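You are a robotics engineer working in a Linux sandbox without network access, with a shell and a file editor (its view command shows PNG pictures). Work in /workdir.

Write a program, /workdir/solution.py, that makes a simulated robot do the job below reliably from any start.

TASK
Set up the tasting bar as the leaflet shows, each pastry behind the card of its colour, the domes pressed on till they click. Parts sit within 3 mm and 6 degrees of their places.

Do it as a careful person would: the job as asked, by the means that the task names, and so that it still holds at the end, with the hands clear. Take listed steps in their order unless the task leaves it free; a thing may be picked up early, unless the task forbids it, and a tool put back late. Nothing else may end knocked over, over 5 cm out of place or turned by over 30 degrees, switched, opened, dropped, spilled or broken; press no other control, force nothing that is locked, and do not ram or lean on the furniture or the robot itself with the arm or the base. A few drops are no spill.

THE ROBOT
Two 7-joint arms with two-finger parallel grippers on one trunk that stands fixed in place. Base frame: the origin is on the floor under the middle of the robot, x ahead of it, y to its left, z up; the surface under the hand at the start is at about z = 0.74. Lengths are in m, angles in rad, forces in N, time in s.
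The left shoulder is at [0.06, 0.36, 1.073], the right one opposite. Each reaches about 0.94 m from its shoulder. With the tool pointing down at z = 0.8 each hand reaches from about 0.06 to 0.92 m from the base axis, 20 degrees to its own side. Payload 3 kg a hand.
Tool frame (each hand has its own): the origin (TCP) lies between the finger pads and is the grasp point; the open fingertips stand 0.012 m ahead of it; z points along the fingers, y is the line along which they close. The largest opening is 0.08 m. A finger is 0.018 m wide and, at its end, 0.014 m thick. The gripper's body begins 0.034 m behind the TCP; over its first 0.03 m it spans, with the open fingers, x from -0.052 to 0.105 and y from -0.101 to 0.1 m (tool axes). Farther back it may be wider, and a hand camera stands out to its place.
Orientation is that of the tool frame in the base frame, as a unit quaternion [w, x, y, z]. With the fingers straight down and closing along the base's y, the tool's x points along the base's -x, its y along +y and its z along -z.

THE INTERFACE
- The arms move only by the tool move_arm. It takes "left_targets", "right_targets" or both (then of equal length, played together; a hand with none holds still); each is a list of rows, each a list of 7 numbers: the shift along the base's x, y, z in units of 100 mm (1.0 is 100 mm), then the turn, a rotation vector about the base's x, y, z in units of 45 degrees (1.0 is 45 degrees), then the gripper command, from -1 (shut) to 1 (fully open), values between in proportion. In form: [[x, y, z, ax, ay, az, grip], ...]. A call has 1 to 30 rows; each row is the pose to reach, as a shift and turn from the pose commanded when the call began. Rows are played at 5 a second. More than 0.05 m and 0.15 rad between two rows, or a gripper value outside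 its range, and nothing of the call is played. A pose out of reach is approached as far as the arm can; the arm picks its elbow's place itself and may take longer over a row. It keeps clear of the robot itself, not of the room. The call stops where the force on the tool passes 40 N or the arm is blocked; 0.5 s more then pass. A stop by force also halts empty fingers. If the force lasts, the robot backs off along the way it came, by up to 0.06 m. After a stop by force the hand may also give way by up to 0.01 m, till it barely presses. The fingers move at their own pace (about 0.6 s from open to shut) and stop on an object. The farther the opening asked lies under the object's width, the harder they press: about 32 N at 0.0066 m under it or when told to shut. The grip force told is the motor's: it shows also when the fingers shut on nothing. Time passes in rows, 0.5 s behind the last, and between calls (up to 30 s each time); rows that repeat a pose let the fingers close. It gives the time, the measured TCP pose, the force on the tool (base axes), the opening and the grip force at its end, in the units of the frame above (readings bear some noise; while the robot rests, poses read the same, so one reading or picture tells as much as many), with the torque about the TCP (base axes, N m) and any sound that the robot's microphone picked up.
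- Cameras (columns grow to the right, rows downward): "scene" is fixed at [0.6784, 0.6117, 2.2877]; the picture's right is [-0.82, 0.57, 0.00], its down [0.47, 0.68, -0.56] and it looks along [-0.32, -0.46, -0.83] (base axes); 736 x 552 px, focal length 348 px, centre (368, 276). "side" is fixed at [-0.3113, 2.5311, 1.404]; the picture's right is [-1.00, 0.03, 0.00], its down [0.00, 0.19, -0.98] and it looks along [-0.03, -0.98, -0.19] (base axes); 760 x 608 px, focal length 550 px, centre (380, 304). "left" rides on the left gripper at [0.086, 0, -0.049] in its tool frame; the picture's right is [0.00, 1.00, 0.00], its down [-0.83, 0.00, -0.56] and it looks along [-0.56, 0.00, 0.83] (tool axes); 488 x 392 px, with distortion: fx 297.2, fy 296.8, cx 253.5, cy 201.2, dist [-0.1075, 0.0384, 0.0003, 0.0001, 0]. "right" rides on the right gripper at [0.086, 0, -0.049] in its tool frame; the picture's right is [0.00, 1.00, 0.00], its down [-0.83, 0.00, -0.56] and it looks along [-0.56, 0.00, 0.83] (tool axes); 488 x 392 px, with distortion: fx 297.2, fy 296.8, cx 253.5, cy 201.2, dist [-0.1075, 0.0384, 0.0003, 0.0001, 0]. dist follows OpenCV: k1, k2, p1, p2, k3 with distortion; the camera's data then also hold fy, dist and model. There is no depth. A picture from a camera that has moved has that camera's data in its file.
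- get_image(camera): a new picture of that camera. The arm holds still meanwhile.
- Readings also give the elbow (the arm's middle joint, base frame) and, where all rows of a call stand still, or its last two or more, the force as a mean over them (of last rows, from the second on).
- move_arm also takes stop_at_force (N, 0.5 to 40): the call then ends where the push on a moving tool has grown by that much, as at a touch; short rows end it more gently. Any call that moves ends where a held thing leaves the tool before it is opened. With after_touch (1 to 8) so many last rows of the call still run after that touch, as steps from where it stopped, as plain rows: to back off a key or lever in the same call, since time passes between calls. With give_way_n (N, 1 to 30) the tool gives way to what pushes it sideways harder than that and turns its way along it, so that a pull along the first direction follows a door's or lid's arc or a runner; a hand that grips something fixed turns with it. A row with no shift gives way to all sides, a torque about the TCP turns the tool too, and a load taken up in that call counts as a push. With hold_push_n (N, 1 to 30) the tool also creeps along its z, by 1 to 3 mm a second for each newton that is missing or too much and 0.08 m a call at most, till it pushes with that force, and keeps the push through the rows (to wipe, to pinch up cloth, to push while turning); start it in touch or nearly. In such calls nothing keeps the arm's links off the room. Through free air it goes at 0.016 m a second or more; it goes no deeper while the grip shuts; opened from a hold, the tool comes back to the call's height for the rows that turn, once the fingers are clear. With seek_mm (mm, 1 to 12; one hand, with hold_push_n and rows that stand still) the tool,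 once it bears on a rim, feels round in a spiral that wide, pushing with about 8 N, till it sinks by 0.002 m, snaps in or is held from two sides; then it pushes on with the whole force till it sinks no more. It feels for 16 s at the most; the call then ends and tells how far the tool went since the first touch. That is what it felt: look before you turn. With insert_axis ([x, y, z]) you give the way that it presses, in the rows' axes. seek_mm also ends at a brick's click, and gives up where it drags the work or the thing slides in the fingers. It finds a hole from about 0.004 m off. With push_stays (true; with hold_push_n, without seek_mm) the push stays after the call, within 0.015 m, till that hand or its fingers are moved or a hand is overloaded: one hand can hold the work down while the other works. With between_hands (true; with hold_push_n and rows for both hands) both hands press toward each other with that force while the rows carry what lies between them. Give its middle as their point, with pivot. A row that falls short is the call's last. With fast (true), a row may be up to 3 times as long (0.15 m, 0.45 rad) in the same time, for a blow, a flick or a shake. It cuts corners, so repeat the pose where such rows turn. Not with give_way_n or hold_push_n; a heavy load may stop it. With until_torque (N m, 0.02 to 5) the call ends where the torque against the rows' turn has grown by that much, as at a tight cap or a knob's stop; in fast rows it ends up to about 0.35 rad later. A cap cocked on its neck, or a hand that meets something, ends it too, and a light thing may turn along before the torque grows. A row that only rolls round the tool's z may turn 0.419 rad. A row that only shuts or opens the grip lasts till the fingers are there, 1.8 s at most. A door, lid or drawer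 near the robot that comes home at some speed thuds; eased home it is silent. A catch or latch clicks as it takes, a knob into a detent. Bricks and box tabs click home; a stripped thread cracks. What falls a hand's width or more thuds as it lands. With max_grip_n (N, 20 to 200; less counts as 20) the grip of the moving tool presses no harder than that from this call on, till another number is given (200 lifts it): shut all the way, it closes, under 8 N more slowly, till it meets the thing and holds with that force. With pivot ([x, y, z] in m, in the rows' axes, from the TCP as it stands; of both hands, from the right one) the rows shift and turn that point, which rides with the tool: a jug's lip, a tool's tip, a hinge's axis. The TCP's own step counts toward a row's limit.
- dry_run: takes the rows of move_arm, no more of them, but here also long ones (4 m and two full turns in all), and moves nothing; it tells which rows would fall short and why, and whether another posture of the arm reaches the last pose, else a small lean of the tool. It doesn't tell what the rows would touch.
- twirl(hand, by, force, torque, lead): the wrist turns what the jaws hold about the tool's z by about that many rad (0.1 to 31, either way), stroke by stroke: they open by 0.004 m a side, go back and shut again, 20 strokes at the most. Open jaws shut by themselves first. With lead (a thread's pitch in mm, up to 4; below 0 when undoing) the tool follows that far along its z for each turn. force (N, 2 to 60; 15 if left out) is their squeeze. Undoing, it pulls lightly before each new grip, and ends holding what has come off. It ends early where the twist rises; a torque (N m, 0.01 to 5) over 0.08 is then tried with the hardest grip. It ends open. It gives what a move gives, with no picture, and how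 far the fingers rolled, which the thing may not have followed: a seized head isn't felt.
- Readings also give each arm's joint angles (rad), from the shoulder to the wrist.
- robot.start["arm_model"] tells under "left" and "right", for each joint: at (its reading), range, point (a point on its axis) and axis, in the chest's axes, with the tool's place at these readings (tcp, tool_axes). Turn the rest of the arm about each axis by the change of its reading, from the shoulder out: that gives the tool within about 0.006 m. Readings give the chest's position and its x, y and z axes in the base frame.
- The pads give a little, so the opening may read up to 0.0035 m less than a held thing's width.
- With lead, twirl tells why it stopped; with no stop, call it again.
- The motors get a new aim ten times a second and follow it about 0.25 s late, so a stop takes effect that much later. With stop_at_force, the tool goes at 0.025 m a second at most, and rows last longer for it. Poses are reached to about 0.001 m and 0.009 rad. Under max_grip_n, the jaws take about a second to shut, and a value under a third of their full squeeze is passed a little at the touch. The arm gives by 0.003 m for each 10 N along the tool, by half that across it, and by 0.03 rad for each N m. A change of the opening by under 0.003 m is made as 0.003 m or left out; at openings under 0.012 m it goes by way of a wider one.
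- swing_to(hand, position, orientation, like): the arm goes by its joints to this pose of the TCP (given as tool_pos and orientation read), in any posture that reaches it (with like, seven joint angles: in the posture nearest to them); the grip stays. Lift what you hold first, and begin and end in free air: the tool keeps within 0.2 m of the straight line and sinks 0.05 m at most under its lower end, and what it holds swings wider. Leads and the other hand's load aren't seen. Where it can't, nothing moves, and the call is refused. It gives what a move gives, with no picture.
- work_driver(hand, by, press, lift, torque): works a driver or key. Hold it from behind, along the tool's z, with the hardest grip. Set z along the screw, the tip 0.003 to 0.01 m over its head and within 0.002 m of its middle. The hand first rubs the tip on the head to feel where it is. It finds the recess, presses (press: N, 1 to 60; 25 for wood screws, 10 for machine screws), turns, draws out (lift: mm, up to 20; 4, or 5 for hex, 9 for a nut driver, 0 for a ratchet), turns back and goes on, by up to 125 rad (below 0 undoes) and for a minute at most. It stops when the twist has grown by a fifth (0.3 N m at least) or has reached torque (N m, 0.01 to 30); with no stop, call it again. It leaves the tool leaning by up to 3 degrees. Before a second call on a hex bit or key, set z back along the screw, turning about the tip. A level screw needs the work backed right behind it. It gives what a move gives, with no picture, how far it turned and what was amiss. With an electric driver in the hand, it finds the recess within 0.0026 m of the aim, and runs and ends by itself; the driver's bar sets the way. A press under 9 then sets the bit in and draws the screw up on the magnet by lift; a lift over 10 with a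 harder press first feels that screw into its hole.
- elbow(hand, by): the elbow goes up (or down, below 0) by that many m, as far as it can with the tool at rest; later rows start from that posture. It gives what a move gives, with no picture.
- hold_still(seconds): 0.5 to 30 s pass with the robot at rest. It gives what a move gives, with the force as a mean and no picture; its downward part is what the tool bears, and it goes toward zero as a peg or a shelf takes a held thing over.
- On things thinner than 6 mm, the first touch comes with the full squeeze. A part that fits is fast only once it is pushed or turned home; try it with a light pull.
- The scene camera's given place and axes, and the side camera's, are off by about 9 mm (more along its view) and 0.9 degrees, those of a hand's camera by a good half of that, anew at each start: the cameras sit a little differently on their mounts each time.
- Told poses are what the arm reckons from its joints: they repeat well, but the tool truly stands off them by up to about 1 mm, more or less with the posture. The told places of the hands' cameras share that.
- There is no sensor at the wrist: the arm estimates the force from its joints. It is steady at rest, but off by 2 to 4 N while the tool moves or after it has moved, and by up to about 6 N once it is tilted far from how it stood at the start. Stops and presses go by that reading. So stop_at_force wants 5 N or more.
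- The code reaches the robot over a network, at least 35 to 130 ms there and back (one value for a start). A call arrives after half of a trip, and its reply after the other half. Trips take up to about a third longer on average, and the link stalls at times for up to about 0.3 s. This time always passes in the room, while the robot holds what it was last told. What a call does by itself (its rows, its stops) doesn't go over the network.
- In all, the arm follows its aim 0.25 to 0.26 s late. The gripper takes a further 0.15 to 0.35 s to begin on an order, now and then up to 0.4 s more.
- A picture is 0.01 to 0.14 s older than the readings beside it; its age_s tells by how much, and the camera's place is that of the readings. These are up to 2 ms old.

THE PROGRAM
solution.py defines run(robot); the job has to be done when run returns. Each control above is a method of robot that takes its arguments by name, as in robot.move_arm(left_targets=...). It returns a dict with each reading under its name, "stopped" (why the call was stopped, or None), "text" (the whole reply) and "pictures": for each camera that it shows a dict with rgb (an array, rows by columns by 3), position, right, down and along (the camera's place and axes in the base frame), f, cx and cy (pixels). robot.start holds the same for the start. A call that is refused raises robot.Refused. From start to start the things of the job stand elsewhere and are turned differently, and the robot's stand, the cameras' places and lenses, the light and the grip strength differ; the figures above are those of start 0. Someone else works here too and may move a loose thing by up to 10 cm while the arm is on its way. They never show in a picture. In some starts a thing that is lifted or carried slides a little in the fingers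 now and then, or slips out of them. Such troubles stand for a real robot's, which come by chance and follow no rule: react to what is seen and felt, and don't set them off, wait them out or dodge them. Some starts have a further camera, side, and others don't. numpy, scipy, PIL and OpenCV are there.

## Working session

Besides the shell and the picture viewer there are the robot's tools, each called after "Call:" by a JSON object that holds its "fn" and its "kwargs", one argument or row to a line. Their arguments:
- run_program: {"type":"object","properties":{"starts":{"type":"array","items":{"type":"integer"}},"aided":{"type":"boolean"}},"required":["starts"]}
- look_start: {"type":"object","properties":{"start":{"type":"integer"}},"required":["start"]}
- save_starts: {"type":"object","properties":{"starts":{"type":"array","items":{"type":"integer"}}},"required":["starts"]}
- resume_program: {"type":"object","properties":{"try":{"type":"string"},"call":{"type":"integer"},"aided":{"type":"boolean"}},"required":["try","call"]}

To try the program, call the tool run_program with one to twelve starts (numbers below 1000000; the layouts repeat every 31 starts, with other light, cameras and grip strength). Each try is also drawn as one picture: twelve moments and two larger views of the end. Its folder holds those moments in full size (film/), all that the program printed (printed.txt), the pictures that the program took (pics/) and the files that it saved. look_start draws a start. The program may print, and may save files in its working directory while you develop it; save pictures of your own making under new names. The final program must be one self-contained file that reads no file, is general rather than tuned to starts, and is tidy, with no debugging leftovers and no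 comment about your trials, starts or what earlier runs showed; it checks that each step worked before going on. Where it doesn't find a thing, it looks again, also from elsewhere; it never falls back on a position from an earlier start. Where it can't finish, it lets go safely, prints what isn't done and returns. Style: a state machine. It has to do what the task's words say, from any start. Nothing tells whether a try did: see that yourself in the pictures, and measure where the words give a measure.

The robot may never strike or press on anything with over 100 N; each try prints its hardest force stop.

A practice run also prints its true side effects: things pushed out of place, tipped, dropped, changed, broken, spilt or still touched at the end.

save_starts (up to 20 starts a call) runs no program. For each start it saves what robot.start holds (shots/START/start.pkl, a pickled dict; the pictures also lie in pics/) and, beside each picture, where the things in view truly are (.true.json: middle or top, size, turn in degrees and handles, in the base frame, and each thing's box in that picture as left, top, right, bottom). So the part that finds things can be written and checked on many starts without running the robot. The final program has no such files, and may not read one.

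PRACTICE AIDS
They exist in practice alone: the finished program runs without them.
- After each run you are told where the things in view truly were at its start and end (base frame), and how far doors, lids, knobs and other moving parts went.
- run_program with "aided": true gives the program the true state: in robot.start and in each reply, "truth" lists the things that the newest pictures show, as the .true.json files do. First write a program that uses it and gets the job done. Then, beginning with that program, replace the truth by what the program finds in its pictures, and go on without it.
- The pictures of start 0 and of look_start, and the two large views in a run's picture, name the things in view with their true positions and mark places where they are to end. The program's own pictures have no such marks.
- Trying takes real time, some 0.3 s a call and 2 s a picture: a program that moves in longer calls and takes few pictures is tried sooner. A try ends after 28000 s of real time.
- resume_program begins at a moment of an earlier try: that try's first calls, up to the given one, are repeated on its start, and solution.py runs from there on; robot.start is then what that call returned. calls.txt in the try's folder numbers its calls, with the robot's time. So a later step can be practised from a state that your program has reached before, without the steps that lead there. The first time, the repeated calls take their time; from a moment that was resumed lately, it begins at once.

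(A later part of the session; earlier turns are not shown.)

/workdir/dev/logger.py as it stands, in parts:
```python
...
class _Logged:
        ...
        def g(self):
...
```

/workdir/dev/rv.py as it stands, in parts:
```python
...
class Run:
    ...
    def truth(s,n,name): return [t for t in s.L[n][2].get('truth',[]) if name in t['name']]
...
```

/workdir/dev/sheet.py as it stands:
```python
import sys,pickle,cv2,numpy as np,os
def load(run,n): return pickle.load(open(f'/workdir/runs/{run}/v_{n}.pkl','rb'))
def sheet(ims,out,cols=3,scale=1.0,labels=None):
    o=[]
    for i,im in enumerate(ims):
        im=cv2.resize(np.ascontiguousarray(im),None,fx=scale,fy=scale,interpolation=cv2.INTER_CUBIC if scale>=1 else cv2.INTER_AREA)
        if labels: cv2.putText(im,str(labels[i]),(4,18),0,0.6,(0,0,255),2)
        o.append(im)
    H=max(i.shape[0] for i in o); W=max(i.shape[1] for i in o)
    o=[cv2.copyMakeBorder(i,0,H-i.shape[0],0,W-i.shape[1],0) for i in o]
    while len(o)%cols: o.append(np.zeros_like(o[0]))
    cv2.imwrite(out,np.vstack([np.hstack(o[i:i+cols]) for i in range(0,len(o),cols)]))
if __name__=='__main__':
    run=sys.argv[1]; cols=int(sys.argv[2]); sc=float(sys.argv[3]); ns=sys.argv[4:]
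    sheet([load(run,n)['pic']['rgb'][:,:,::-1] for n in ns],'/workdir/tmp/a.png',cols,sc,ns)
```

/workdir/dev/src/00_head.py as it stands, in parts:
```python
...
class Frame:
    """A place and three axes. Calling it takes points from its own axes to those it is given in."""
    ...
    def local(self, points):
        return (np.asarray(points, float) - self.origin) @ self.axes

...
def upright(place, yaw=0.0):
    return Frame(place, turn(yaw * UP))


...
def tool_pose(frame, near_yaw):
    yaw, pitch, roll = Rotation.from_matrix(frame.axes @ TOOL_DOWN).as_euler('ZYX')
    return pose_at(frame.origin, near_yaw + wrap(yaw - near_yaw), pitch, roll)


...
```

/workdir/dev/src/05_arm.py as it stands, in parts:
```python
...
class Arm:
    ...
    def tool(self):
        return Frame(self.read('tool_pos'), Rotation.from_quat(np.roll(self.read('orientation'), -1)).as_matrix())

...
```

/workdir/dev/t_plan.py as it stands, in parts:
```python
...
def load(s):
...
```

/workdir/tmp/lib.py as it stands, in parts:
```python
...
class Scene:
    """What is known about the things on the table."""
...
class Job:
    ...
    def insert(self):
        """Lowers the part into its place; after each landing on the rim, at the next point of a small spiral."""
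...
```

```bash
cd /workdir; ls -la runs/025_start1 runs/025_start23 runs/023_start1; cat dev/rv.py; cat dev/none.py; cat dev/build.sh; ls dev tmp; du -sh runs shots; df -h . | tail -1
```

```text
runs/023_start1:
total 4960
drwxr-xr-x  2 agent agent    4096 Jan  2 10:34 .
drwxr-xr-x 71 agent agent    4096 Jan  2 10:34 ..
-rw-r--r--  1 agent agent   14508 Jan  1  1970 calls.txt
-rw-r--r--  1 agent agent 1427202 Jan  1  1970 film.png
-rw-r--r--  1 agent agent 2656871 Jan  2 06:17 log.pkl
-rw-r--r--  1 agent agent      33 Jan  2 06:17 printed.txt
-rw-r--r--  1 agent agent  854132 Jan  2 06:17 scenes.pkl
-rw-r--r--  1 agent agent   87736 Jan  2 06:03 solution.py
-rw-r--r--  1 agent agent   12453 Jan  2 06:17 trace.txt

runs/025_start1:
total 5084
drwxr-xr-x  2 agent agent    4096 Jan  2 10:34 .
drwxr-xr-x 71 agent agent    4096 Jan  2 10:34 ..
-rw-r--r--  1 agent agent   14951 Jan  1  1970 calls.txt
-rw-r--r--  1 agent agent 1444603 Jan  1  1970 film.png
-rw-r--r--  1 agent agent 2737266 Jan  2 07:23 log.pkl
-rw-r--r--  1 agent agent      26 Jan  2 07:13 printed.txt
-rw-r--r--  1 agent agent  877389 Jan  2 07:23 scenes.pkl
-rw-r--r--  1 agent agent   90481 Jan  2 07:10 solution.py
-rw-r--r--  1 agent agent   12309 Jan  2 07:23 trace.txt

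runs/025_start23:
total 4884
drwxr-xr-x  2 agent agent    4096 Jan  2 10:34 .
drwxr-xr-x 71 agent agent    4096 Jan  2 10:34 ..
-rw-r--r--  1 agent agent   14093 Jan  1  1970 calls.txt
-rw-r--r--  1 agent agent 1386974 Jan  1  1970 film.png
-rw-r--r--  1 agent agent 2595033 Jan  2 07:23 log.pkl
-rw-r--r--  1 agent agent      33 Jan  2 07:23 printed.txt
-rw-r--r--  1 agent agent  877411 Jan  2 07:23 scenes.pkl
-rw-r--r--  1 agent agent   90481 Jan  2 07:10 solution.py
-rw-r--r--  1 agent agent   12145 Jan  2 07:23 trace.txt
"Replay helpers for v2 logs: R=Run(name); R.view(n) = View of the get_image call n; R.scene(n) = scene as known before call n; R.state(n)"
import sys; sys.path.insert(0,'/workdir/dev')
from runs import *
G=lib(); globals().update(G)
class Run:
    def __init__(s,run):
        s.run=run; s.d=f'/workdir/runs/{run}'; s.L={}; s.rd={}; s.file={}; rd=None
        fs=iter(sorted([f for f in glob.glob(s.d+'/pics/*.png') if not os.path.basename(f).startswith('000')],key=lambda f:int(os.path.basename(f).split('_')[0])))
        for n,name,kw,r in log(run,False):
            if 'left_tool_pos' in r: rd=r
            s.L[n]=(name,kw,r); s.rd[n]=rd
            if name=='get_image': s.file[n]=next(fs,None)
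        s.S=[]
        with open(s.d+'/scenes.pkl','rb') as f:
            while True:
                try: s.S.append(pickle.load(f))
                except EOFError: break
        s.cams={}
        for h,c in s.S[-1]['cams'].items():
            cam=Camera.__new__(Camera); cam.seat=Frame(*c[0]); cam.correction=c[1]; cam.table_tint=c[2]; s.cams[h]=cam
    def view(s,n):
        name,kw,r=s.L[n]; h=kw['camera']; p=dict(r['pictures'][h]); p['rgb']=cv2.imread(s.file[n])[:,:,::-1].copy()
        return View(p,s.cams[h],s.rd[n][h+'_grip_width'])
    def state(s,n): return next(x for x in s.S if x['n0']<n<=x['n1'])
    def before(s,n): return s.S[max(0,s.S.index(s.state(n))-1)] if False else s.S[max(0,[i for i,x in enumerate(s.S) if x['n0']<n<=x['n1']][0]-1)]
    def scene(s,n,after=False):
        x=s.state(n) if after else s.before(n); sc=Scene(); F=lambda f:f and Frame(*f); sc.board=F(x['board']); sc.leaflet=F(x['leaflet'])
        for p,(f,k) in zip(sc.parts,x['parts']): p.frame=F(f); p.seat=None if k is None else sc.seats[k]
        sc.trodden=[np.array(f[0]) for f,k in s.S[0]['parts'] if f]; sc.note_holders(); return sc
    def looks(s,state=None,kind=None):
        names=[p.name for p in Scene().parts]
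        return [n for n in s.file if n<=s.S[-1]['n1'] and (state is None or s.state(n)['state'] in state) and (kind is None or s.state(n)['part'] is not None and names[s.state(n)['part']] in kind)]
    def truth(s,n,name): return [t for t in s.L[n][2].get('truth',[]) if name in t['name']]
def show(ims,cols,scale=1.0,labels=None): sheet(ims,'/workdir/tmp/a.png',cols,scale,labels or ['']*len(ims))
#!/bin/bash
# build.sh [experiment.py] : src + experiment + logger ; build.sh final : src only
cd /workdir
if [ "$1" = final ]; then cat dev/src/*.py > solution.py; else cat dev/src/*.py $1 dev/logger.py > solution.py; fi
python3 -m py_compile solution.py
dev:
ba.py
base.py
build.sh
dry.py
ev.py
exp_a.py
exp_b.py
exp_c.py
exp_common.py
exp_d.py
exp_e.py
exp_survey.py
geo.py
held.py
joints.py
logger.py
none.py
past.py
pic.py
press.py
reach.py
runs.py
rv.py
sheet.py
show.py
slid.py
slides.py
src
src_old
src_v2
src_v3
t_cal.py
t_find.py
t_held.py
t_pad.py
t_plan.py
t_shape.py

tmp:
X0.pkl
X1.pkl
a.png
aim.py
aim2.py
b.png
band.py
c1.py
c2.py
c3.py
c4.py
cal.pkl
card.py
do2.py
e.py
e1.py
exp.py
fall.py
gap.py
inh.py
lay.py
lib.py
mkexp.py
ov.py
ov0.png
ov12.png
ov16.png
ov2.py
ov3.py
ov4.png
ov4.py
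ov5.py
ov8.png
p1.txt
p2.txt
pa2.py
q.py
rod.py
rod2.py
scenes.pkl
sg.py
sub.py
t_pot.py
why.py
wr.py
226M	runs
166M	shots
/dev/vda        252G  1.9G   80G   3% /
```

```bash
cd /workdir; cat dev/ev.py; python3 dev/ev.py 025_start{1,4,5,23,25,26}; cat dev/logger.py 2>/dev/null
```

```text
"ev.py RUN.. : newest truth of each thing against its seat (mm)"
import sys; sys.path.insert(0,'/workdir/dev')
from rv import *
TN={'cup':'cup','pastry':'bak','card':'flav','rod':'rod','sign':'tasting sign','toothpick pot':'pot'}
for run in sys.argv[1:]:
    R=Run(run); ns=[n for n in R.L if R.L[n][2].get('truth')][::-1]
    B=[t for n in ns for t in R.truth(n,'board')][0]; board=upright((*B['centre'][:2],.74),B['yaw']*DEG); o=[]
    for seat in list_seats():
        if seat.kind.name not in TN: continue
        at=board(seat.frame.origin); c=None
        for n in ns[:150]:
            c=[t for t in R.truth(n,TN[seat.kind.name]) if (seat.flavour or '') in t['name'] and apart(t['centre'],at)<.012]
            if c: break
        if not c: o.append(seat.kind.name[:2]+':--'); continue
        t=c[0]; d=(board.local(t['centre'])-seat.frame.origin)*1e3; dz=d[2]-{'cup':10,'pastry':12,'card':18,'rod':65.5,'sign':20,'toothpick pot':32}[seat.kind.name]
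        o.append('%s:%.1f,%.1f'%(seat.kind.name[:2],d[0],d[1])+('z%.0f'%dz if abs(dz)>1.5 else '')+('t%d'%t['tilt'] if t['tilt']>2 else '')+('!' if math.hypot(*d[:2])>2.5 else ''))
    print(run,*o)
025_start1 cu:-0.0,0.5 cu:-1.0,0.5 cu:0.0,1.5 cu:-1.0,1.5 pa:-0.0,2.5! pa:0.0,1.5 pa:-2.0,-0.5 pa:-1.0,3.5! ca:-0.0,-0.5t5 ca:0.0,0.5 ca:0.0,0.5 ca:0.0,1.5t5 to:0.0,0.5 ro:0.0,0.5 ro:0.0,0.5 si:0.0,0.5
025_start4 cu:0.7,0.6 cu:0.8,0.1 cu:1.0,-0.3 cu:0.1,-0.7 pa:1.7,0.5 pa:1.0,2.1 pa:0.1,1.7 pa:0.2,0.3 ca:1.0,0.4t4 ca:-0.8,1.1 ca:-0.5,1.6t4 ca:0.6,0.1 to:1.4,-0.1 ro:-0.4,0.6 ro:0.0,-0.3 si:0.8,-0.4
025_start5 cu:-1.2,-0.2 cu:-0.1,1.0 cu:0.1,-0.9 cu:1.1,1.2 pa:-3.1,-1.3! pa:-0.0,-1.0 pa:-0.9,-1.0 pa:0.0,2.2 ca:0.6,-0.1t4 ca:0.7,-0.0 ca:0.8,-1.0t4 ca:-0.2,1.1 to:0.1,2.1 ro:-1.0,-0.7 ro:-0.8,0.8 si:0.2,-0.4
025_start23 cu:-1.3,1.8 cu:-1.1,0.9 cu:0.0,0.1 cu:0.2,-0.8 pa:-3.4,3.7! pa:-1.2,2.9! pa:-1.1,2.0 pa:-1.9,0.1 ca:-0.5,1.8 ca:-0.4,1.9t4 ca:-1.2,-0.1 ca:-0.2,1.1 to:-0.7,-0.9 ro:-0.1,1.3 ro:-0.7,-0.2 si:--
025_start25 cu:-0.1,-0.4 cu:-0.0,0.8 cu:-0.0,0.1 cu:0.1,1.4 pa:-0.1,-0.4 pa:0.0,1.8 pa:-1.0,0.2 pa:-2.9,2.5! ca:0.0,-1.5t4 ca:0.1,-0.2 ca:0.1,-0.9t3 ca:1.2,0.3t4 to:-- ro:-0.2,0.0 ro:-0.0,1.0 si:-1.1,0.6
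025_start26 cu:-1.0,2.0 cu:-0.0,1.3 cu:-0.0,1.7 cu:0.0,1.1 pa:-0.1,3.0! pa:-2.0,0.3 pa:-0.0,0.7 pa:-0.0,2.1 ca:-1.1,1.9 ca:-0.1,0.3 ca:-0.1,-0.3t4 ca:-1.1,0.0 to:0.0,0.4 ro:0.0,0.8 ro:0.0,1.3 si:0.0,1.5


import pickle as _pk
class _Logged:
    def __init__(s,robot):
        s._r=robot; s.start=robot.start; s.Refused=robot.Refused; s._f=open('log.pkl','wb'); s.n=0; s._put('start',{},robot.start); s.t=0
    def _put(s,name,kw,r):
        r=dict(r); r['pictures']={c:{k:v for k,v in p.items() if k!='rgb'} for c,p in r.get('pictures',{}).items()}
        s.t=r.get('t',getattr(s,'t',0))
        _pk.dump((s.n,name,kw,r),s._f); s._f.flush()
    def __getattr__(s,name):
        def f(**kw):
            r=getattr(s._r,name)(**kw); s.n+=1; s._put(name,kw,r); return r
        return f
_run=run
def run(robot):
    global LOG,measure_held
    LOG=_Logged(robot); tr=open('trace.txt','w'); notes=[]; mm=lambda v:','.join('%.1f'%(x*1e3) for x in v); fr=open('scenes.pkl','wb')
    def wrapped(name):
        f=getattr(Job,name)
        def g(self):
            n=LOG.n; notes.clear(); r=f(self); p=self.plan
            if name=='choose' and p: notes.append('cost %.0f yaw %.0f>%.0f pitch %.0f %s'%(p.cost,p.pick[3]/DEG,p.place[3]/DEG,p.pick[4]/DEG,type(p.seat).__name__))
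            if name=='survey': notes[:]=[x for x in notes if x.startswith('R')]+['missing '+','.join(str(q) for q in self.scene.parts if not q.frame)]
            print(n,'%.0f'%LOG.t,name,'>',r.name,str(self.part).replace(' ','_'),self.arm and self.arm.name[0],*notes,file=tr,flush=True)
            F=lambda f:f and (f.origin,f.axes); sc=self.scene
            _pk.dump(dict(n0=n,n1=LOG.n,state=name,next=r.name,part=self.part and sc.parts.index(self.part),board=F(sc.board),leaflet=F(sc.leaflet),held=F(self.held),goal=self.goal,
                     seat=sc.seats.index(self.seat) if self.seat in sc.seats else None,parts=[(F(q.frame),q.seat and sc.seats.index(q.seat)) for q in sc.parts],
                     cams={a.name:a.camera and (F(a.camera.seat),a.camera.correction,a.camera.table_tint) for a in self.arms}),fr); fr.flush()
            return r
        setattr(Job,name,g)
    if 'Job' in globals():
        for st in State:
            if st.name!='DONE': wrapped(st.name.lower())
        mb,mh,ms,cb,lo,fa=Scene.measure_board,measure_held,Scene.measure,globals()['calibrate'],Arm.lower,Job.fail
        def mb2(self,view,board,seat,load):
            f=mb(self,view,board,seat,load); notes.append('B(%s %.2f %d)'%(mm(self.board.local(f.frame(seat.frame.origin))[:2]-seat.frame.origin[:2]),f.share,f.count)); return f
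        def mh2(view,part,held,*a):
            f=mh(view,part,held,*a); lv=upright(view.tool.origin,tool_pose(view.tool,0)[3]); o=view.tool@held; rv=cv2.Rodrigues(lv.axes.T@f.frame.axes@o.axes.T@lv.axes)[0][:,0]/DEG
            notes.append('H(%s p%.1f y%.1f %.2f %d)'%(mm((lv.local(f.frame.origin)-lv.local(o.origin))[::2]),rv[1],rv[2],f.share,f.count)); return f
        def ms2(self,part,views,frame,*a,**k):
            f=ms(self,part,views,frame,*a,**k)
            if len(views)==1 and f.share>.3 or part.seat: notes.append('%s(%s %.2f %d)'%('R'+part.name[:2] if part.seat else 'M',mm((f.frame.origin-frame.origin)[:2]),f.share,f.count))
            return f
        def cb2(views,coarse):
            f=cb(views,coarse); notes.append('Rcal(%.2f %d)'%(f.share,f.count)); return f
        def lo2(self,goal,force,step=0.004):
            h=lo(self,goal,force,step)
            if h>.0012: notes.append('left%.1f'%(h*1e3))
            return h
        def fa2(self,what): notes.append('!!'+what); return fa(self,what)
        Scene.measure_board,measure_held,Scene.measure,Arm.lower,Job.fail=mb2,mh2,ms2,lo2,fa2; globals()['calibrate']=cb2
    _run(LOG)
```

```bash
cd /workdir; cat dev/past.py; python3 dev/past.py 025_start{1,4,5,23,25,26}
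```

```text
"past.py RUN.. : pastry offsets (tool x, closing y) before release, after it, at the end"
import sys; sys.path.insert(0,'/workdir/dev')
from rv import *
for run in sys.argv[1:]:
    R=Run(run); P=Scene().parts; S=list_seats(); tr=open(R.d+'/trace.txt').read().split('\n')
    for i,x in enumerate(R.S):
        if x['state']=='release' and P[x['part']].name=='pastry' and x['seat'] is not None:
            p=P[x['part']]; o=[]; lv=upright((0,0,0),x['goal'][3])
            for n in (x['n0'],x['n0']+1,x['n1']+1,max(m for m in R.L if R.truth(m,p.flavour+' bak'))):
                B=R.truth(n,'board'); T=R.truth(n,p.flavour+' bak')
                if not B or not T: o.append('?'); continue
                board=upright((*B[0]['centre'][:2],.74),B[0]['yaw']*DEG); d=lv.local(T[0]['centre']-board(S[x['seat']].frame.origin))*1e3
                o.append('(%.1f %.1f %.0f t%d)'%(d[0],d[1],d[2]-12,T[0]['tilt']))
            print(run[-2:],x['n0'],p.flavour[:2],'p%.0f'%(x['goal'][4]/DEG),*o,tr[i-2].split('H(')[-1].split(')')[0],'|',tr[i+1].split('M(')[-1])
t1 160 ye p-20 (1.1 -1.0 7 t0) (1.1 -1.0 0 t0) (1.1 -1.0 0 t0) (1.1 -1.0 0 t0) 0.0,0.0 p0.0 y0.0 0.52 46 | 1.6,-0.4 0.99 74)
t1 249 br p-20 (2.5 -0.0 6 t0) (2.5 -0.0 0 t0) (2.5 -0.0 0 t0) (3.5 1.0 0 t0) 0.0,0.0 p0.0 y0.0 0.57 50 | 2.5,-0.5 0.72 54)
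t1 295 gr p-20 (1.2 1.3 7 t0) (1.4 2.3 0 t0) (1.4 2.3 0 t0) (0.4 2.5 0 t0) 0.0,0.0 p0.0 y0.0 0.78 69 | 2.1,-0.7 1.00 74)
t1 345 pu p28 (-0.4 -0.2 5 t0) (0.9 -0.6 0 t0) (0.9 -0.6 0 t0) (1.4 -1.5 0 t0) 0.0,0.0 p0.0 y0.0 0.82 72 | -0.4,-0.0 1.00 80)
t4 226 br p-10 (-0.8 -0.4 7 t0) (-2.2 1.0 0 t0) (-2.2 1.0 0 t0) (-0.1 0.3 0 t0) 0.0,0.0 p0.0 y0.0 0.67 60 | -1.7,-0.9 0.91 70)
t4 315 ye p-10 (-2.1 1.0 6 t0) (-1.3 -1.1 0 t0) (-1.3 -1.1 0 t0) (-2.1 1.0 0 t0) 0.0,0.0 p0.0 y0.0 0.40 35 | -0.9,-0.9 0.96 73)
t4 338 pu p-10 (-1.0 -1.4 6 t1) (-0.1 -2.0 0 t0) (-0.1 -2.0 0 t0) (-1.0 -1.4 0 t0) 0.0,0.0 p0.0 y0.0 0.76 68 | -1.4,-1.4 0.83 64)
t4 361 gr p-10 (-1.7 0.4 7 t0) (-1.7 0.4 0 t0) (-1.7 0.4 0 t0) (-1.7 0.4 0 t0) 0.0,0.0 p0.0 y0.0 0.56 50 | -0.1,1.4 0.97 75)
t5 160 ye p-10 (-0.6 0.9 7 t0) (-0.9 -0.5 0 t0) (-0.9 -0.5 0 t0) (-0.9 -0.5 0 t0) 0.0,0.0 p0.0 y0.0 0.71 63 | -0.1,-0.0 0.96 73)
t5 183 br p-20 (1.3 0.7 7 t0) (1.3 0.7 0 t0) (1.3 0.7 0 t0) (2.1 -0.4 0 t0) 0.0,0.0 p0.0 y0.0 0.72 64 | 0.8,0.7 0.84 63)
t5 206 gr p-20 (-3.3 -0.7 5 t1) (-3.2 0.3 0 t0) (-3.2 0.3 0 t0) (-3.3 -0.7 0 t0) 0.0,0.0 p0.0 y0.0 0.78 69 | 0.7,3.1 0.99 74)
t5 259 pu p42 (-1.2 -1.5 6 t1) (-1.2 -1.5 0 t0) (-1.2 -1.5 0 t0) (0.2 -1.3 0 t0) 0.0,0.0 p0.0 y0.0 0.77 59 | 0.4,1.4 1.00 84)
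23 207 pu p0 (-0.6 -0.7 6 t0) (-0.6 -0.7 0 t0) (-0.6 -0.7 0 t0) (-2.2 0.5 0 t0) 0.0,0.0 p0.0 y0.0 0.63 37 | 0.4,0.7 1.00 77)
23 230 gr p0 (-3.6 -0.0 7 t0) (-4.2 -0.8 0 t0) (-4.2 -0.8 0 t0) (-5.0 -0.2 0 t0) 0.0,0.0 p0.0 y0.0 0.70 39 | 1.8,2.2 0.97 75)
23 253 ye p-0 (-1.4 -0.3 6 t0) (-1.6 1.1 0 t0) (-1.6 1.1 0 t0) (-3.0 0.9 0 t0) 0.0,0.0 p0.0 y0.0 0.73 37 | 1.3,-0.4 0.82 63)
23 276 br p0 (-2.0 -0.8 6 t0) (-1.8 -2.2 0 t0) (-1.8 -2.2 0 t0) (-1.2 -1.4 0 t0) 0.0,0.0 p0.0 y0.0 0.65 36 | 1.0,2.0 0.81 62)
25 276 pu p0 (-0.1 0.1 6 t0) (-0.1 0.1 0 t0) (-0.1 0.1 0 t0) (-0.8 -0.7 0 t0) 0.0,0.0 p0.0 y0.0 0.63 54 | 0.0,0.3 0.88 67)
25 304 gr p-0 (0.3 -0.4 6 t0) (0.3 -0.4 0 t0) (0.3 -0.4 0 t0) (0.3 -0.4 0 t0) 0.0,0.0 p0.0 y0.0 0.83 72 | 0.4,0.0 0.87 68)
25 331 ye p0 (-0.7 0.5 6 t0) (-0.7 0.5 0 t0) (-0.7 0.5 0 t0) (-1.4 1.2 0 t0) 0.0,0.0 p0.0 y0.0 0.77 67 | 1.7,0.1 0.86 65)
25 359 br p0 (-1.6 -1.2 6 t0) (-2.4 -0.5 0 t0) (-2.4 -0.5 0 t0) (-3.8 -0.6 0 t0) 0.0,0.0 p0.0 y0.0 0.76 65 | 1.1,2.3 0.86 67)
26 338 ye p35 (-1.0 0.8 6 t0) (-0.9 -0.6 0 t0) (-0.9 -0.6 0 t0) (-1.5 -1.3 0 t0) 0.0,0.0 p0.0 y0.0 0.88 77 | -0.0,1.2 0.88 70)
26 361 br p28 (-1.9 0.7 6 t0) (-1.9 0.7 0 t0) (-1.9 0.7 0 t0) (-1.9 0.7 0 t0) 0.0,0.0 p0.0 y0.0 0.80 70 | 1.8,-0.7 0.94 74)
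26 384 gr p28 (-1.9 -0.4 6 t0) (-1.9 -0.4 0 t0) (-1.9 -0.4 0 t0) (-2.9 -0.6 0 t0) 0.0,0.0 p0.0 y0.0 0.93 82 | 1.7,-0.2 0.78 63)
26 435 pu p28 (0.3 -0.1 9 t0) (0.3 -0.1 0 t0) (0.3 -0.1 0 t0) (-0.6 0.3 0 t0) 0.0,0.0 p0.0 y0.0 0.95 84 | -0.6,-0.4 1.00 80)
```

```bash
cd /workdir; tail -32 runs/025_start23/trace.txt; cat dev/runs.py
```

```text
528 699 choose > APPROACH toothpick_pot l cost 3 yaw 20>27 pitch 0 Seat
528 714 approach > GRASP toothpick_pot l M(1.3,1.1 0.64 51) M(5.3,1.1 0.64 51)
535 723 grasp > CARRY toothpick_pot l M(0.6,0.1 0.82 47) H(0.0,-21.1 p0.0 y0.0 0.80 43)
542 726 carry > AIM toothpick_pot l
544 729 aim > INSERT toothpick_pot l H(0.0,0.0 p0.0 y0.0 0.51 27) B(-0.6,0.5 1.00 84) H(0.0,0.0 p0.0 y0.0 0.61 33) B(-0.6,0.8 0.89 58)
548 733 insert > RELEASE toothpick_pot l
550 737 release > CHECK toothpick_pot l
552 737 check > CHOOSE toothpick_pot l B(-0.3,0.1 0.99 75) M(0.7,0.5 0.69 35)
553 737 choose > APPROACH rod l cost 3 yaw 17>17 pitch 0 Seat
553 747 approach > GRASP rod l M(-0.1,0.6 0.89 107)
560 756 grasp > CARRY rod l M(0.3,0.1 0.91 86) H(0.0,0.0 p0.0 y0.0 0.93 56)
567 760 carry > AIM rod l
569 763 aim > INSERT rod l H(0.0,0.0 p0.0 y0.0 0.81 47) B(-0.3,0.3 1.00 72) H(0.0,0.0 p0.0 y0.0 0.73 44) B(-0.4,0.3 1.00 50)
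573 767 insert > RELEASE rod l
575 770 release > CHECK rod l
577 770 check > CHOOSE rod l B(-0.7,0.5 1.00 58) M(0.5,0.2 0.86 103)
578 770 choose > APPROACH rod l cost 3 yaw 17>17 pitch 0 Seat
578 775 approach > GRASP rod l M(0.5,0.1 0.88 105)
582 784 grasp > CARRY rod l M(-0.1,-0.1 0.98 92) H(0.0,0.0 p0.0 y0.0 0.93 56)
589 788 carry > AIM rod l
591 792 aim > INSERT rod l H(0.0,0.0 p0.0 y0.0 0.68 40) B(-0.5,0.4 0.97 60) H(0.0,0.0 p0.0 y0.0 0.75 44) B(-0.6,0.3 0.96 51)
595 796 insert > RELEASE rod l
597 799 release > CHECK rod l
599 799 check > CHOOSE rod l B(-0.3,0.4 1.00 47) M(0.1,0.2 0.82 99)
600 799 choose > APPROACH sign l cost 3 yaw -92>-93 pitch 0 Seat
600 811 approach > GRASP sign l M(0.2,0.0 1.00 200)
607 820 grasp > CARRY sign l M(0.1,-0.3 0.81 94) H(0.0,-1.2 p0.0 y0.0 0.98 101)
614 823 carry > SURVEY sign l H(0.0,0.0 p0.0 y0.0 0.20 19) !!slipped out
618 891 survey > CHOOSE sign l Rto(0.6,0.4 0.73 143) Rdo(0.1,-0.1 0.97 157) Rdo(0.8,0.6 0.99 156) Rdo(1.3,0.9 0.82 84) Rdo(0.3,-0.5 0.89 139) Rro(0.8,0.5 0.90 327) Rro(0.8,0.6 0.99 367) Rca(0.9,-0.4 0.95 174) Rca(2.6,0.3 0.81 148) Rca(1.3,0.2 0.98 217) Rca(-0.1,2.3 0.65 144) missing 
673 891 choose > CHOOSE sign l
673 891 choose > FINISH sign l
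673 902 finish > DONE sign l
import pickle,cv2,numpy as np,glob,os,sys,json
sys.path.insert(0,'/workdir/dev')
from sheet import sheet
def lib():
    g={}
    exec(compile(''.join(open(f).read() for f in sorted(glob.glob('/workdir/dev/src/*.py'))),'/workdir/tmp/lib.py','exec'),g)
    open('/workdir/tmp/lib.py','w').write(''.join(open(f).read() for f in sorted(glob.glob('/workdir/dev/src/*.py'))))
    return g
def log(run,rgb=True):
    d=run if '/' in run else f'/workdir/runs/{run}'; o=[]
    fs=iter(sorted([f for f in glob.glob(d+'/pics/*.png') if not os.path.basename(f).startswith('000')],key=lambda f:int(os.path.basename(f).split('_')[0])))
    with open(d+'/log.pkl','rb') as f:
        while True:
            try: n,name,kw,r=pickle.load(f)
            except EOFError: break
            if rgb:
                for c,p in r['pictures'].items():
                    fn=f'{d}/pics/000_{c}.png' if name=='start' else (next(fs) if name=='get_image' else '')
                    if os.path.exists(fn): p['rgb']=cv2.imread(fn)[:,:,::-1].copy(); p['file']=os.path.basename(fn)
            o.append((n,name,kw,r))
    return o
def pics(run):
    "list of (n, hand, picture, readings)"
    o=[];rd=None
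    for n,name,kw,r in log(run):
        if 'left_tool_pos' in r: rd=r
        if name=='get_image': o.append((n,kw['camera'],r['pictures'][kw['camera']],rd))
    return o
def truth(start):
    th={}
    for f in glob.glob(f'/workdir/shots/{start%31}/pics/*.true.json'):
        for t in json.load(open(f))['things']: th[(t['name'],tuple(t['centre']))]=t
    return list(th.values())
if __name__=='__main__':
    run=sys.argv[1]; cols=int(sys.argv[2]); sc=float(sys.argv[3]); ns=[int(a) for a in sys.argv[4:]]
    fs=sorted(glob.glob(f'/workdir/runs/{run}/pics/*.png'),key=lambda f:int(os.path.basename(f).split('_')[0]))
    num=lambda f:int(os.path.basename(f).split('_')[0])
    if len(ns)==2 and ns[1]<0: fs=[f for f in fs if ns[0]<=num(f)<=-ns[1]]
    else: fs=[f for f in fs if (num(f) in ns if ns else num(f)>0)]
    sheet([cv2.imread(f) for f in fs],'/workdir/tmp/a.png',cols,sc,[os.path.basename(f)[:-4] for f in fs])
def survey(G,run,n=None):
    L=log(run); st=L[0][3]; cams={}; views={'left':[],'right':[]}
    for h in views:
        w,x,y,z=st[h+'_orientation']; cams[h]=G['Camera'](st['pictures'][h],G['Frame'](st[h+'_tool_pos'],G['Rotation'].from_quat([x,y,z,w]).as_matrix()))
    for k,h,p,rd in pics(run)[:n]: views[h].append(G['View'](p,cams[h],rd[h+'_grip_width']))
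    return cams,views
SURV=lambda: sorted(glob.glob('/workdir/runs/00[67]_start*'),key=lambda r:int(r.split('start')[1]))

def calibrated(G,run,n=12):
    cams,views=survey(G,run,n)
    for h in views:
        cams[h].correction[:3]=G['find_pads'](views[h])
        for v in views[h]: v.update()
    b=G['spot_board'](views['left']+views['right']); fits={h:G['calibrate'](views[h],b) for h in views}
    return cams,views,fits
def bgr(v,gain=150): return np.clip(v.colour[:,:,::-1]*gain,0,255).astype(np.uint8).copy()
def draw(v,outline,frame,scale=2,crop=None,col=(0,0,255)):
    im=bgr(v); im=cv2.resize(im,None,fx=scale,fy=scale,interpolation=cv2.INTER_CUBIC); px=(v.project(frame(outline[:,:3]))+0.5)*scale-0.5
    for q in px: cv2.circle(im,tuple(np.clip(q,-9999,9999).round().astype(int).tolist()),1,col,-1)
    if crop:
        c=np.clip(np.median(px,axis=0),crop//2,np.array(im.shape[1::-1])-crop//2).astype(int); im=im[c[1]-crop//2:c[1]+crop//2,c[0]-crop//2:c[0]+crop//2]
    return im
def side(v,c,nx,ny,res,grid=5,gain=150):
    d=np.array(c)-v.place; d[2]=0; d/=np.linalg.norm(d); ex=np.array([d[1],-d[0],0]); ey=np.array([0,0,1.])
    gx,gy=np.meshgrid((np.arange(nx)-nx//2)*res,-(np.arange(ny)-ny//2)*res)
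    uv=v.project(np.array(c)+gx[...,None]*ex+gy[...,None]*ey).astype(np.float32)
    im=cv2.remap(bgr(v,gain),uv[...,0],uv[...,1],cv2.INTER_CUBIC); k=grid/1000/res
    for i in range(-40,41):
        x=int(round(nx//2+i*k)); y=int(round(ny//2-i*k))
        if i%2==0: cv2.putText(im,str(i*grid),(x-10,12),0,.35,(0,0,255)); cv2.putText(im,str(i*grid),(0,y+4),0,.35,(0,0,255))
        for j in range(-40,41): cv2.circle(im,(x,int(round(ny//2-j*k))),1,(0,0,255),-1)
    return im
def closeups(G,run,start,startrun=None):
    "dict file number -> View, using the stored calibration of that start"
    cal=pickle.load(open('/workdir/tmp/cal.pkl','rb')); cams=survey(G,startrun or [r for r in SURV() if r.endswith('start%d'%start)][0],0)[0]; o={}
    for h in cams: cams[h].correction,cams[h].table_tint=cal[start,h][:2]
    for k,h,p,rd in pics(run): o[int(p['file'].split('_')[0])]=G['View'](p,cams[h],rd[h+'_grip_width'])
    return o
```

```bash
cd /workdir; cat > tmp/px.py <<'E'
import sys; sys.path.insert(0,'/workdir/dev')
from rv import *
for run in sys.argv[1:]:
    R=Run(run); P=Scene().parts
    for i,x in enumerate(R.S):
        if x['state']=='release' and P[x['part']].name=='pastry' and x['seat'] is not None:
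            p=P[x['part']]; j=max(k for k in range(i) if R.S[k]['state']=='grasp'); g=R.S[j]; held=Frame(*g['held']); o=[]
            h=R.L[x['n0']][1]; h='left' if 'left_targets' in h else 'right'
            for n in range(g['n0']+2,x['n0']+1):
                T=R.truth(n,p.flavour+' bak')
                if R.L[n][0]=='dry_run' or not T: continue
                rd=R.rd[n]; tool=Frame(rd[h+'_tool_pos'],Rotation.from_quat(np.roll(rd[h+'_orientation'],-1)).as_matrix())
                lv=upright((tool@held)((0,0,.0122)),tool_pose(tool,0)[3]); d=lv.local(T[0]['centre'])*1e3
                o.append('%.0f,%.0f,%.0f'%tuple(d)+('*' if R.L[n][0]=='get_image' else ''))
            print(run[-2:],x['n0'],p.flavour[:2],*o)
E
python3 tmp/px.py 025_start{1,5,23,25}; python3 - <<'E'
import sys; sys.path.insert(0,'/workdir/dev')
from rv import *
R=Run('025_start23'); print(R.truth(230,'board'),R.truth(230,'green bak'))
E
```

```text
t1 160 ye 1,0,-2 1,0,-2* -1,0,-3 -1,0,-3 -0,-0,-0 -1,-0,0 -0,1,0* -1,-0,0 -1,-0,0* -1,0,-0 -1,-0,1 -1,-0,-0* -0,0,0 -1,-0,0
t1 249 br -1,1,-3 -1,1,-3* -1,1,-3 -1,1,-3 -1,0,-0 -1,0,-0 -1,0,-0* 0,-0,0 0,-0,0* -0,0,-0 -1,-0,0 -1,-0,0* -1,-0,-0 -1,0,0
t1 295 gr 1,1,-2 1,1,-2* -0,1,-2 -1,1,-3 -0,-0,-0 0,0,1 0,0,1* -0,-0,1 -0,-0,1* 0,1,1 0,0,1 0,0,1* -0,-0,1 -0,0,1
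t1 345 pu 0,0,-3 0,0,-3* -0,0,-3 -0,0,-3 -0,-1,-0 -0,-0,-0 -0,-0,-0* -0,-1,-0 -0,-1,-0* -1,-0,-0 -0,-1,-1 -1,0,0* -0,0,-0 -1,0,-1
t5 160 ye -1,0,-2 -1,0,-2* -2,-0,-3 -2,-0,-2 -2,0,-0 -2,0,1 -2,0,1* -2,-0,1 -2,-0,1* -2,0,1 -2,-0,0 -2,-0,0* -1,-0,1 -2,0,0
t5 183 br -0,-0,-4 -0,-0,-4* -2,0,-3 -2,-0,-3 -2,0,-0 -2,-0,1 -2,-0,1* -2,-1,0 -2,-1,0* -2,-0,1 -2,0,1 -2,0,1* -2,0,1 -2,0,1
t5 206 gr -2,1,-3 -2,1,-3* -4,-1,-3 -4,0,-3 -3,0,-0 -3,0,0 -3,0,0* -4,0,0 -4,0,0* -3,0,-0 -3,-0,0 -3,-0,0* -3,0,-0 -3,-0,-0
t5 259 pu -2,-0,-3 -2,-0,-3* -2,0,-3 -1,0,-3 -1,0,-0 -1,0,0 -1,0,0* -1,-0,0 -1,-0,0* -1,-0,1 -1,-0,0 -1,-0,0* -1,-1,0 -1,-0,0
23 207 pu -1,1,-3 -1,1,-3* -2,1,-4 -2,1,-4 -3,1,-0 -3,1,-0 -2,0,-0* -3,1,-0 -3,1,-0* -3,0,0 -2,1,0 -2,1,0* -3,0,0 -2,0,0
23 230 gr -2,0,-3 -2,0,-3* -2,0,-2 -2,0,-2 -3,1,-0 -3,1,0 -3,1,0* -3,0,-0 -3,0,-0* -3,0,1 -3,1,0 -3,1,0* -3,1,1 -3,0,0
23 253 ye -1,1,-4 -1,1,-4* -2,0,-2 -2,0,-2 -1,0,-0 -2,1,-0 -2,1,-0* -1,1,0 -1,1,0* -1,0,-0 -1,-0,-0 -1,-0,-0* -1,0,-0 -2,0,-0
23 276 br -1,0,-4 -1,0,-4* -2,0,-3 -2,-0,-3 -3,1,-0 -3,1,0 -3,1,0* -3,1,0 -3,1,0* -3,0,0 -2,0,-0 -2,0,-0* -3,0,0 -3,1,0
25 276 pu 0,1,-4 0,1,-4* -0,0,-4 -0,0,-4 -0,0,-0 -0,0,0 -0,0,0* -1,1,-0 -1,1,-0* -0,-0,-1 -1,0,-1 -1,0,-1* -0,-0,0 -0,0,0
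25 304 gr 1,0,-5 1,0,-5* 0,2,-5 -1,1,-5 -1,0,-0 -1,-0,-1 -1,-0,-1* -1,0,-0 -1,0,-0* -1,1,0 -1,1,-0 -1,1,-0* -1,1,-0 -2,0,-0
25 331 ye -0,2,-3 -0,2,-3* -1,1,-2 -1,1,-2 -1,-0,-0 -1,0,-0 -1,0,-0* -1,1,0 -1,1,0* -0,0,0 -1,1,-0 -1,1,-0* -1,0,-0 -1,-0,-0
25 359 br 1,2,-3 1,2,-3* -1,1,-3 -1,1,-2 -2,1,-0 -2,-0,1 -2,-0,1* -2,0,0 -2,0,0* -2,-0,0 -2,-0,0 -2,-0,0* -2,-0,0 -2,0,-0
[{'name': 'tasting board', 'centre': [0.607, 0.096, 0.755], 'size': [0.4, 0.145, 0.03], 'yaw': -93.0, 'tilt': 0, 'foot_top_z': [0.74, 0.77]}] [{'name': 'green bakpia pastry', 'centre': [0.617, 0.243, 0.786], 'size': [0.04, 0.04, 0.024], 'yaw': 82.0, 'tilt': 0, 'foot_top_z': [0.774, 0.798]}]
```

```bash
cd /workdir; cat tmp/fall.py; python3 tmp/fall.py 023_start{1,4,5,6,19,23,25,28} 025_start{1,4,5,23,25,26} 2>&1 | cut -c1-260; for r in runs/02[35]_*; do echo $r $(grep -c '!!' $r/trace.txt) $(grep -o '!!.*' $r/trace.txt | sort | uniq -c | tr -s ' \n' ' '); done
```

```text
import sys; sys.path.insert(0,'/workdir/dev')
from rv import *
TN={'cup':'cup','pastry':'bak','card':'flav','rod':'rod','sign':'tasting sign','toothpick pot':'pot','dome':'dome'}
P=Scene().parts
for run in sys.argv[1:]:
    R=Run(run); tr=open(R.d+'/trace.txt').read().split('\n')
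    for i,x in enumerate(R.S):
        if '!!slipped' not in tr[i]: continue
        p=P[x['part']]; j=i
        while R.S[j]['state']!='approach': j-=1
        f=R.S[j]['parts'][x['part']][0]; B=Frame(*x['board'])
        n=next((n for n in range(R.S[j]['n1'],x['n1']+1) if 'left the tool' in str(R.L[n][2].get('stopped')) or 'held' in str(R.L[n][2].get('stopped'))),None)
        if n is None: print(run[2]+run[9:],x['n0'],p,'no stop'); continue
        h='left' if 'left_targets' in R.L[n][1] else 'right'; r=R.L[n][2]; tp=np.array(r[h+'_tool_pos']); m=min(n+3,max(R.L))
        T=[t for t in R.truth(m,TN[p.name]) if (p.flavour or '') in t['name']]; t=T and min(T,key=lambda t:apart(t['centre'],tp))
        print(run[2]+run[9:],n,p,'from',np.round(B.local(f[0])[:2]*1e3),'tool',np.round(B.local(tp)*1e3),r['stopped'][11:18],'of',len(R.L[n][1][h+'_targets']),r.get('heard') or '','->',t and (np.round(B.local(t['centre'])*1e3),t['tilt']))
31 605 sign from [  17. -233.] tool [   4. -236.  102.] row 4 ( of 24  -> (array([  34., -243.,    9.]), 90)
34 171 green pastry no stop
36 63 cup from [-341.   17.] tool [-190.    3.   93.] row 7 ( of 9  -> (array([-249.,   10.,   10.]), 0)
36 155 cup from [-440.   84.] tool [-290.   41.   80.] row 7 ( of 12  -> (array([-333.,   55.,   10.]), 0)
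36 251 cup from [-250.   10.] tool [ 11.   1. 103.] row 1 ( of 11  -> (array([11.,  0., 32.]), 0)
319 62 cup from [-261.   46.] tool [-146.   -1.  105.] row 7 ( of 7  -> (array([-145.,   -0.,   32.]), 0)
319 212 purple pastry no stop
319 327 brown pastry no stop
319 840 rod from [409. -39.] tool [303.  -8. 212.] row 7 ( of 16 thud, thud -> (array([281.,   0.,   8.]), 90)
328 1112 rod no stop
51 167 brown pastry no stop
54 233 green pastry no stop
523 616 sign from [  88. -143.] tool [  3. -55. 142.] row 6 ( of 11  -> (array([ 61., -94.,  22.]), 0)
525 106 cup from [-287.   73.] tool [-287.   72.   53.] row 6 ( of 6  -> (array([-279.,   71.,   10.]), 0)
526 255 brown pastry no stop
runs/023_start1 1 1 !!slipped out
runs/023_start19 5 1 !!no way to its place 4 !!slipped out
runs/023_start23 8 1 !!not where it was 7 !!the hand did not get over it
runs/023_start25 13 1 !!did not stay where it was set down 1 !!does not go in 1 !!is not in its place 1 !!not between the fingers 3 !!not where it was 6 !!the hand did not get over it
runs/023_start28 16 1 !!did not stay where it was set down 2 !!does not go in 1 !!no way to its place 4 !!not where it was 1 !!slipped out 6 !!the hand did not get over it 1 !!the hand met something on its way down
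runs/023_start4 4 3 !!not between the fingers 1 !!slipped out
runs/023_start5 13 1 !!did not stay where it was set down 4 !!not where it was 1 !!the board is not where it was 7 !!the hand did not get over it
runs/023_start6 4 3 !!slipped out 1 !!the hand did not get over it
runs/025_start1 1 1 !!slipped out
runs/025_start23 1 1 !!slipped out
runs/025_start25 2 1 !!is not in its place 1 !!slipped out
runs/025_start26 2 1 !!not where it was 1 !!slipped out
runs/025_start4 4 3 !!not between the fingers 1 !!slipped out
runs/025_start5 0
```

```bash
cd /workdir; grep -n -B2 -A1 '!!' runs/025_start4/trace.txt | cut -c1-200; grep -B5 -A6 'not in its' runs/025_start25/trace.txt | cut -c1-220; grep -B1 -A2 'not where' runs/025_start26/trace.txt | cut -c1-200; grep -B2 '!!slip' runs/025_start{1,26}/trace.txt | cut -c1-200
```

```text
2-49 62 choose > APPROACH cup l cost 3 yaw 0>4 pitch 0 Seat
3-49 84 approach > GRASP cup l M(0.4,0.3 0.93 74)
4:56 92 grasp > SURVEY cup l !!not between the fingers
5-60 159 survey > CHOOSE cup l missing 
--
46-229 325 choose > APPROACH green_pastry l cost 5 yaw 40>44 pitch -10 Seat
47-229 331 approach > GRASP green_pastry l M(0.3,0.3 0.93 93)
48:233 347 grasp > SURVEY green_pastry l M(1.6,1.3 0.71 71) H(0.0,0.0 p0.0 y0.0 0.00 0) !!slipped out
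49-243 408 survey > CHOOSE green_pastry l Rcu(-0.1,-0.6 0.98 276) Rcu(-1.2,0.1 0.96 270) Rcu(0.3,0.3 0.99 280) Rpa(-1.7,-0.6 0.85 265) missing 
--
160-625 875 choose > APPROACH brown_card r cost 10 yaw -1>184 pitch 0 Seat
161-625 877 approach > GRASP brown_card r M(1.9,-0.6 0.76 45)
162:628 884 grasp > SURVEY brown_card r !!not between the fingers
163-632 952 survey > CHOOSE brown_card r Rdo(-0.3,0.3 0.98 151) Rdo(-0.3,0.7 1.00 156) Rdo(0.1,0.2 0.96 118) Rdo(0.2,-0.1 1.00 155) Rca(1.8,0.1 0.91 184) Rca(0.7,-0.3 0.85 189) missing 
--
166-690 962 choose > APPROACH brown_card r cost 13 yaw -1>184 pitch 0 Seat
167-690 964 approach > GRASP brown_card r M(1.5,-0.9 0.80 47)
168:693 971 grasp > SURVEY brown_card r M(-4.8,1.4 0.41 22) !!not between the fingers
169-697 1039 survey > CHOOSE brown_card r Rdo(-0.2,0.3 0.99 153) Rdo(-0.3,0.7 1.00 156) Rdo(0.0,0.2 0.98 120) Rdo(0.2,-0.1 1.00 155) Rca(1.8,0.3 0.92 182) Rca(0.7,-0.5 0.83 185) missing 
597 776 aim > INSERT yellow_card r H(0.0,0.0 p0.0 y0.0 0.87 62) B(0.1,0.5 0.89 89) H(0.0,0.0 p0.0 y0.0 0.86 61) B(0.2,0.8 0.98 60)
601 781 insert > AIM yellow_card r left11.6
605 781 aim > INSERT yellow_card r H(0.0,0.0 p0.0 y0.0 0.61 43) B(0.4,0.9 0.97 62)
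606 784 insert > RELEASE yellow_card r left1.3
608 788 release > CHECK yellow_card r
610 790 check > SURVEY yellow_card r B(-0.0,0.7 0.94 78) M(4.5,-0.2 0.83 50) !!is not in its place
612 853 survey > CHOOSE yellow_card r Rdo(0.5,0.6 1.00 159) Rdo(1.3,-0.1 1.00 158) Rdo(1.0,-0.1 0.94 150) Rdo(1.2,0.8 0.99 111) Rca(-0.8,-0.2 0.97 217) Rca(-0.2,-0.0 0.95 211) Rca(-0.2,-0.4 0.46 103) missing 
667 853 choose > APPROACH yellow_card r cost 8 yaw 183>182 pitch 10 Seat
667 870 approach > CHOOSE yellow_card r M(-4.9,1.1 0.62 37) M(-2.4,0.1 0.80 47)
674 870 choose > APPROACH yellow_card r cost 6 yaw 182>182 pitch 10 Seat
674 885 approach > GRASP yellow_card r M(-0.6,-0.7 0.77 46)
681 894 grasp > CARRY yellow_card r M(3.3,1.3 0.95 53) H(3.1,0.1 p-5.8 y0.2 0.90 65)
112 160 choose > APPROACH cup l cost 4 yaw 0>-1 pitch 0 Seat
112 167 approach > SURVEY cup l M(10.2,0.0 0.71 57) !!not where it was
117 230 survey > CHOOSE cup l Rcu(1.0,-0.3 0.97 272) missing 
172 230 choose > APPROACH cup r cost 3 yaw -40>-41 pitch 0 Seat
runs/025_start1/trace.txt-163 231 choose > APPROACH brown_pastry l cost 12 yaw -50>-70 pitch -20 Seat
runs/025_start1/trace.txt-163 239 approach > GRASP brown_pastry l M(0.1,-0.9 0.87 87)
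runs/025_start1/trace.txt:167 254 grasp > SURVEY brown_pastry l M(-0.2,0.3 0.70 70) H(0.0,0.0 p0.0 y0.0 0.11 10) !!slipped out
--
runs/025_start26/trace.txt-245 343 grasp > CARRY brown_pastry l M(-0.0,0.0 0.88 88) H(0.0,-25.1 p0.0 y0.0 0.69 69)
runs/025_start26/trace.txt-253 349 carry > AIM brown_pastry l
runs/025_start26/trace.txt:255 351 aim > SURVEY brown_pastry l H(0.0,0.0 p0.0 y0.0 0.14 14) !!slipped out
```

```bash
cd /workdir
cat tmp/sub.py tmp/mkexp.py dev/t_plan.py; python3 - <<'E'
import pickle
s=pickle.load(open('/workdir/shots/0/start.pkl','rb')); print(s['arm_model']['left']['range'])
E
```

```text
def sub(f,a,b,n=1):
    import glob
    p=glob.glob('/workdir/dev/src/'+f+'*')[0]; s=open(p).read(); assert s.count(a)>=1,(f,a); assert n==0 or s.count(a)==n,(f,a,s.count(a)); open(p,'w').write(s.replace(a,b))
"mkexp.py RUN call body.py : solution.py = src + state of that run at that call + body"
import sys; sys.path.insert(0,'/workdir/dev')
from rv import *
import base64,subprocess
R=Run(sys.argv[1]); n=int(sys.argv[2]); x=[s for s in R.S if s['n1']<=n][-1]; st=R.L[0][2]
blob=base64.b64encode(pickle.dumps(dict(x=x,arm_model=st['arm_model'],chest=st['chest position'],trodden=[np.array(f[0]) for f,k in R.S[0]['parts'] if f],first=R.S[0]))).decode()
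open('/workdir/tmp/exp.py','w').write('''
import pickle as _p,base64 as _b
_S=_p.loads(_b.b64decode(%r))
def restore(robot):
    robot.start.setdefault('arm_model',_S['arm_model']); robot.start.setdefault('chest position',_S['chest'])
    job=Job(robot); x=_S['x']; sc=job.scene; F=lambda f:f and Frame(*f); sc.board=F(x['board']); sc.leaflet=F(x['leaflet'])
    for y in (_S['first'],x):
        for p,(f,k) in zip(sc.parts,y['parts']): p.frame=F(f); p.seat=None if k is None else sc.seats[k]
        sc.note_holders()
    sc.trodden=_S['trodden']; job.surveys=1
    for a in job.arms:
        c=x['cams'][a.name]; a.camera=Camera.__new__(Camera); a.camera.seat=Frame(*c[0]); a.camera.correction=c[1]; a.camera.table_tint=c[2]
        p=a.pose; a.yaw=math.atan2(p[1]-a.shoulder[1],p[0]-a.shoulder[0])+a.side*a.read('joint angles')[6]*(1 if a.side>0 else 1)*a.side*a.side
        a.asked_opening=0.0 if a.squeeze>8 else a.opening
    return job,x
'''%blob+open(sys.argv[3]).read())
subprocess.run(['/workdir/dev/build.sh','tmp/exp.py'])
import sys,time; sys.path.insert(0,'/workdir/dev')
from runs import *
G=lib(); globals().update(G)
scenes=pickle.load(open('/workdir/tmp/scenes.pkl','rb'))
TN={'cup':'cup','pastry':'bak','card':'flav','toothpick pot':'pot','rod':'rod','sign':'tasting sign','dome':'dome'}
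class FakeArm(Arm):
    pose=None
def load(s):
    sc=Scene()
    if s in scenes:
        d=scenes[s]; sc.board=upright(*d['board']); sc.leaflet=upright(*d['leaflet'])
        for p,f in zip(sc.parts,d['parts']): p.frame=upright(*f)
    else:
        T=truth(s); B=[t for t in T if 'board' in t['name']][0]; sc.board=upright((*B['centre'][:2],.74),B['yaw']*DEG)
        for p in sc.parts:
            t=[t for t in T if TN[p.name] in t['name'] and (p.flavour or '') in t['name']]
            if t: T.remove(t[0]); p.frame=like(upright((*t[0]['centre'][:2],.74+p.stands_at),t[0]['yaw']*DEG),FACING_ROBOT)
        c=np.array([p.frame.origin for p in sc.parts if isinstance(p,Card) and p.frame]); sc.leaflet=upright((c[:,0].max()+.05,c[:,1].mean(),.74),-90*DEG)
    sc.trodden=[p.frame.origin for p in sc.parts if p.frame]
    sc.note_holders(); return sc
if __name__=='__main__':
  for s in map(int,sys.argv[1:]) if sys.argv[1:] else range(31):
    sc=load(s); t0=time.time()
    class R: start=pickle.load(open(f'/workdir/shots/{s}/start.pkl','rb'))
    link=Link(R); arms=[FakeArm(link,'left'),FakeArm(link,'right')]
    for a in arms: a.pose=a.park
    o=[]; seats=sc.seats; relays=0
    for kind,group in itertools.groupby(seats,key=lambda s:s.kind):
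        group=list(group); line=kind.name[:2]+':'
        while group:
            loose=[p for p in sc.parts if p.frame and not p.seat]
            jobs=[(p,se) for se in group for p in loose if se.takes(p)]
            if not jobs: break
            pl=best_plan(sc,arms,jobs,[])
            if not pl and relays<5: pl=clearing_plan(sc,arms,jobs,[p for p in loose if not isinstance(p,Card)],[]); relays+=1
            if not pl: line+=' FAIL(%s)'%(','.join({str(j[0])[:3] for j in jobs})); break
            line+=' %s%s'%(pl.arm.name[0],'%d'%round(pl.pick[4]/DEG) if abs(pl.pick[4])>.01 else '')+('[%.0f]'%pl.cost if pl.cost>12 else '')
            if isinstance(pl.seat,Spot): pl.part.frame=pl.seat.frame; line+='<%s %.2f %.2f>'%(pl.part.name[:3],*pl.seat.frame.origin[:2])
            else: sc.put(pl.part,pl.seat); group.remove(pl.seat)
            for a in arms: a.pose=raised(pl.place,.06) if a is pl.arm else a.park
        if '<' in line or 'FAIL' in line or '[' in line: o.append(line)
    print(s,'|'.join(o),'%.0fs'%(time.time()-t0),flush=True)
[[-2.86234, 2.86234], [-1.72788, 1.72788], [-2.86234, 2.86234], [0.10472, 3.03687], [-2.86234, 2.86234], [-0.57596, 3.12414], [-3.64774, 2.07694]]
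```

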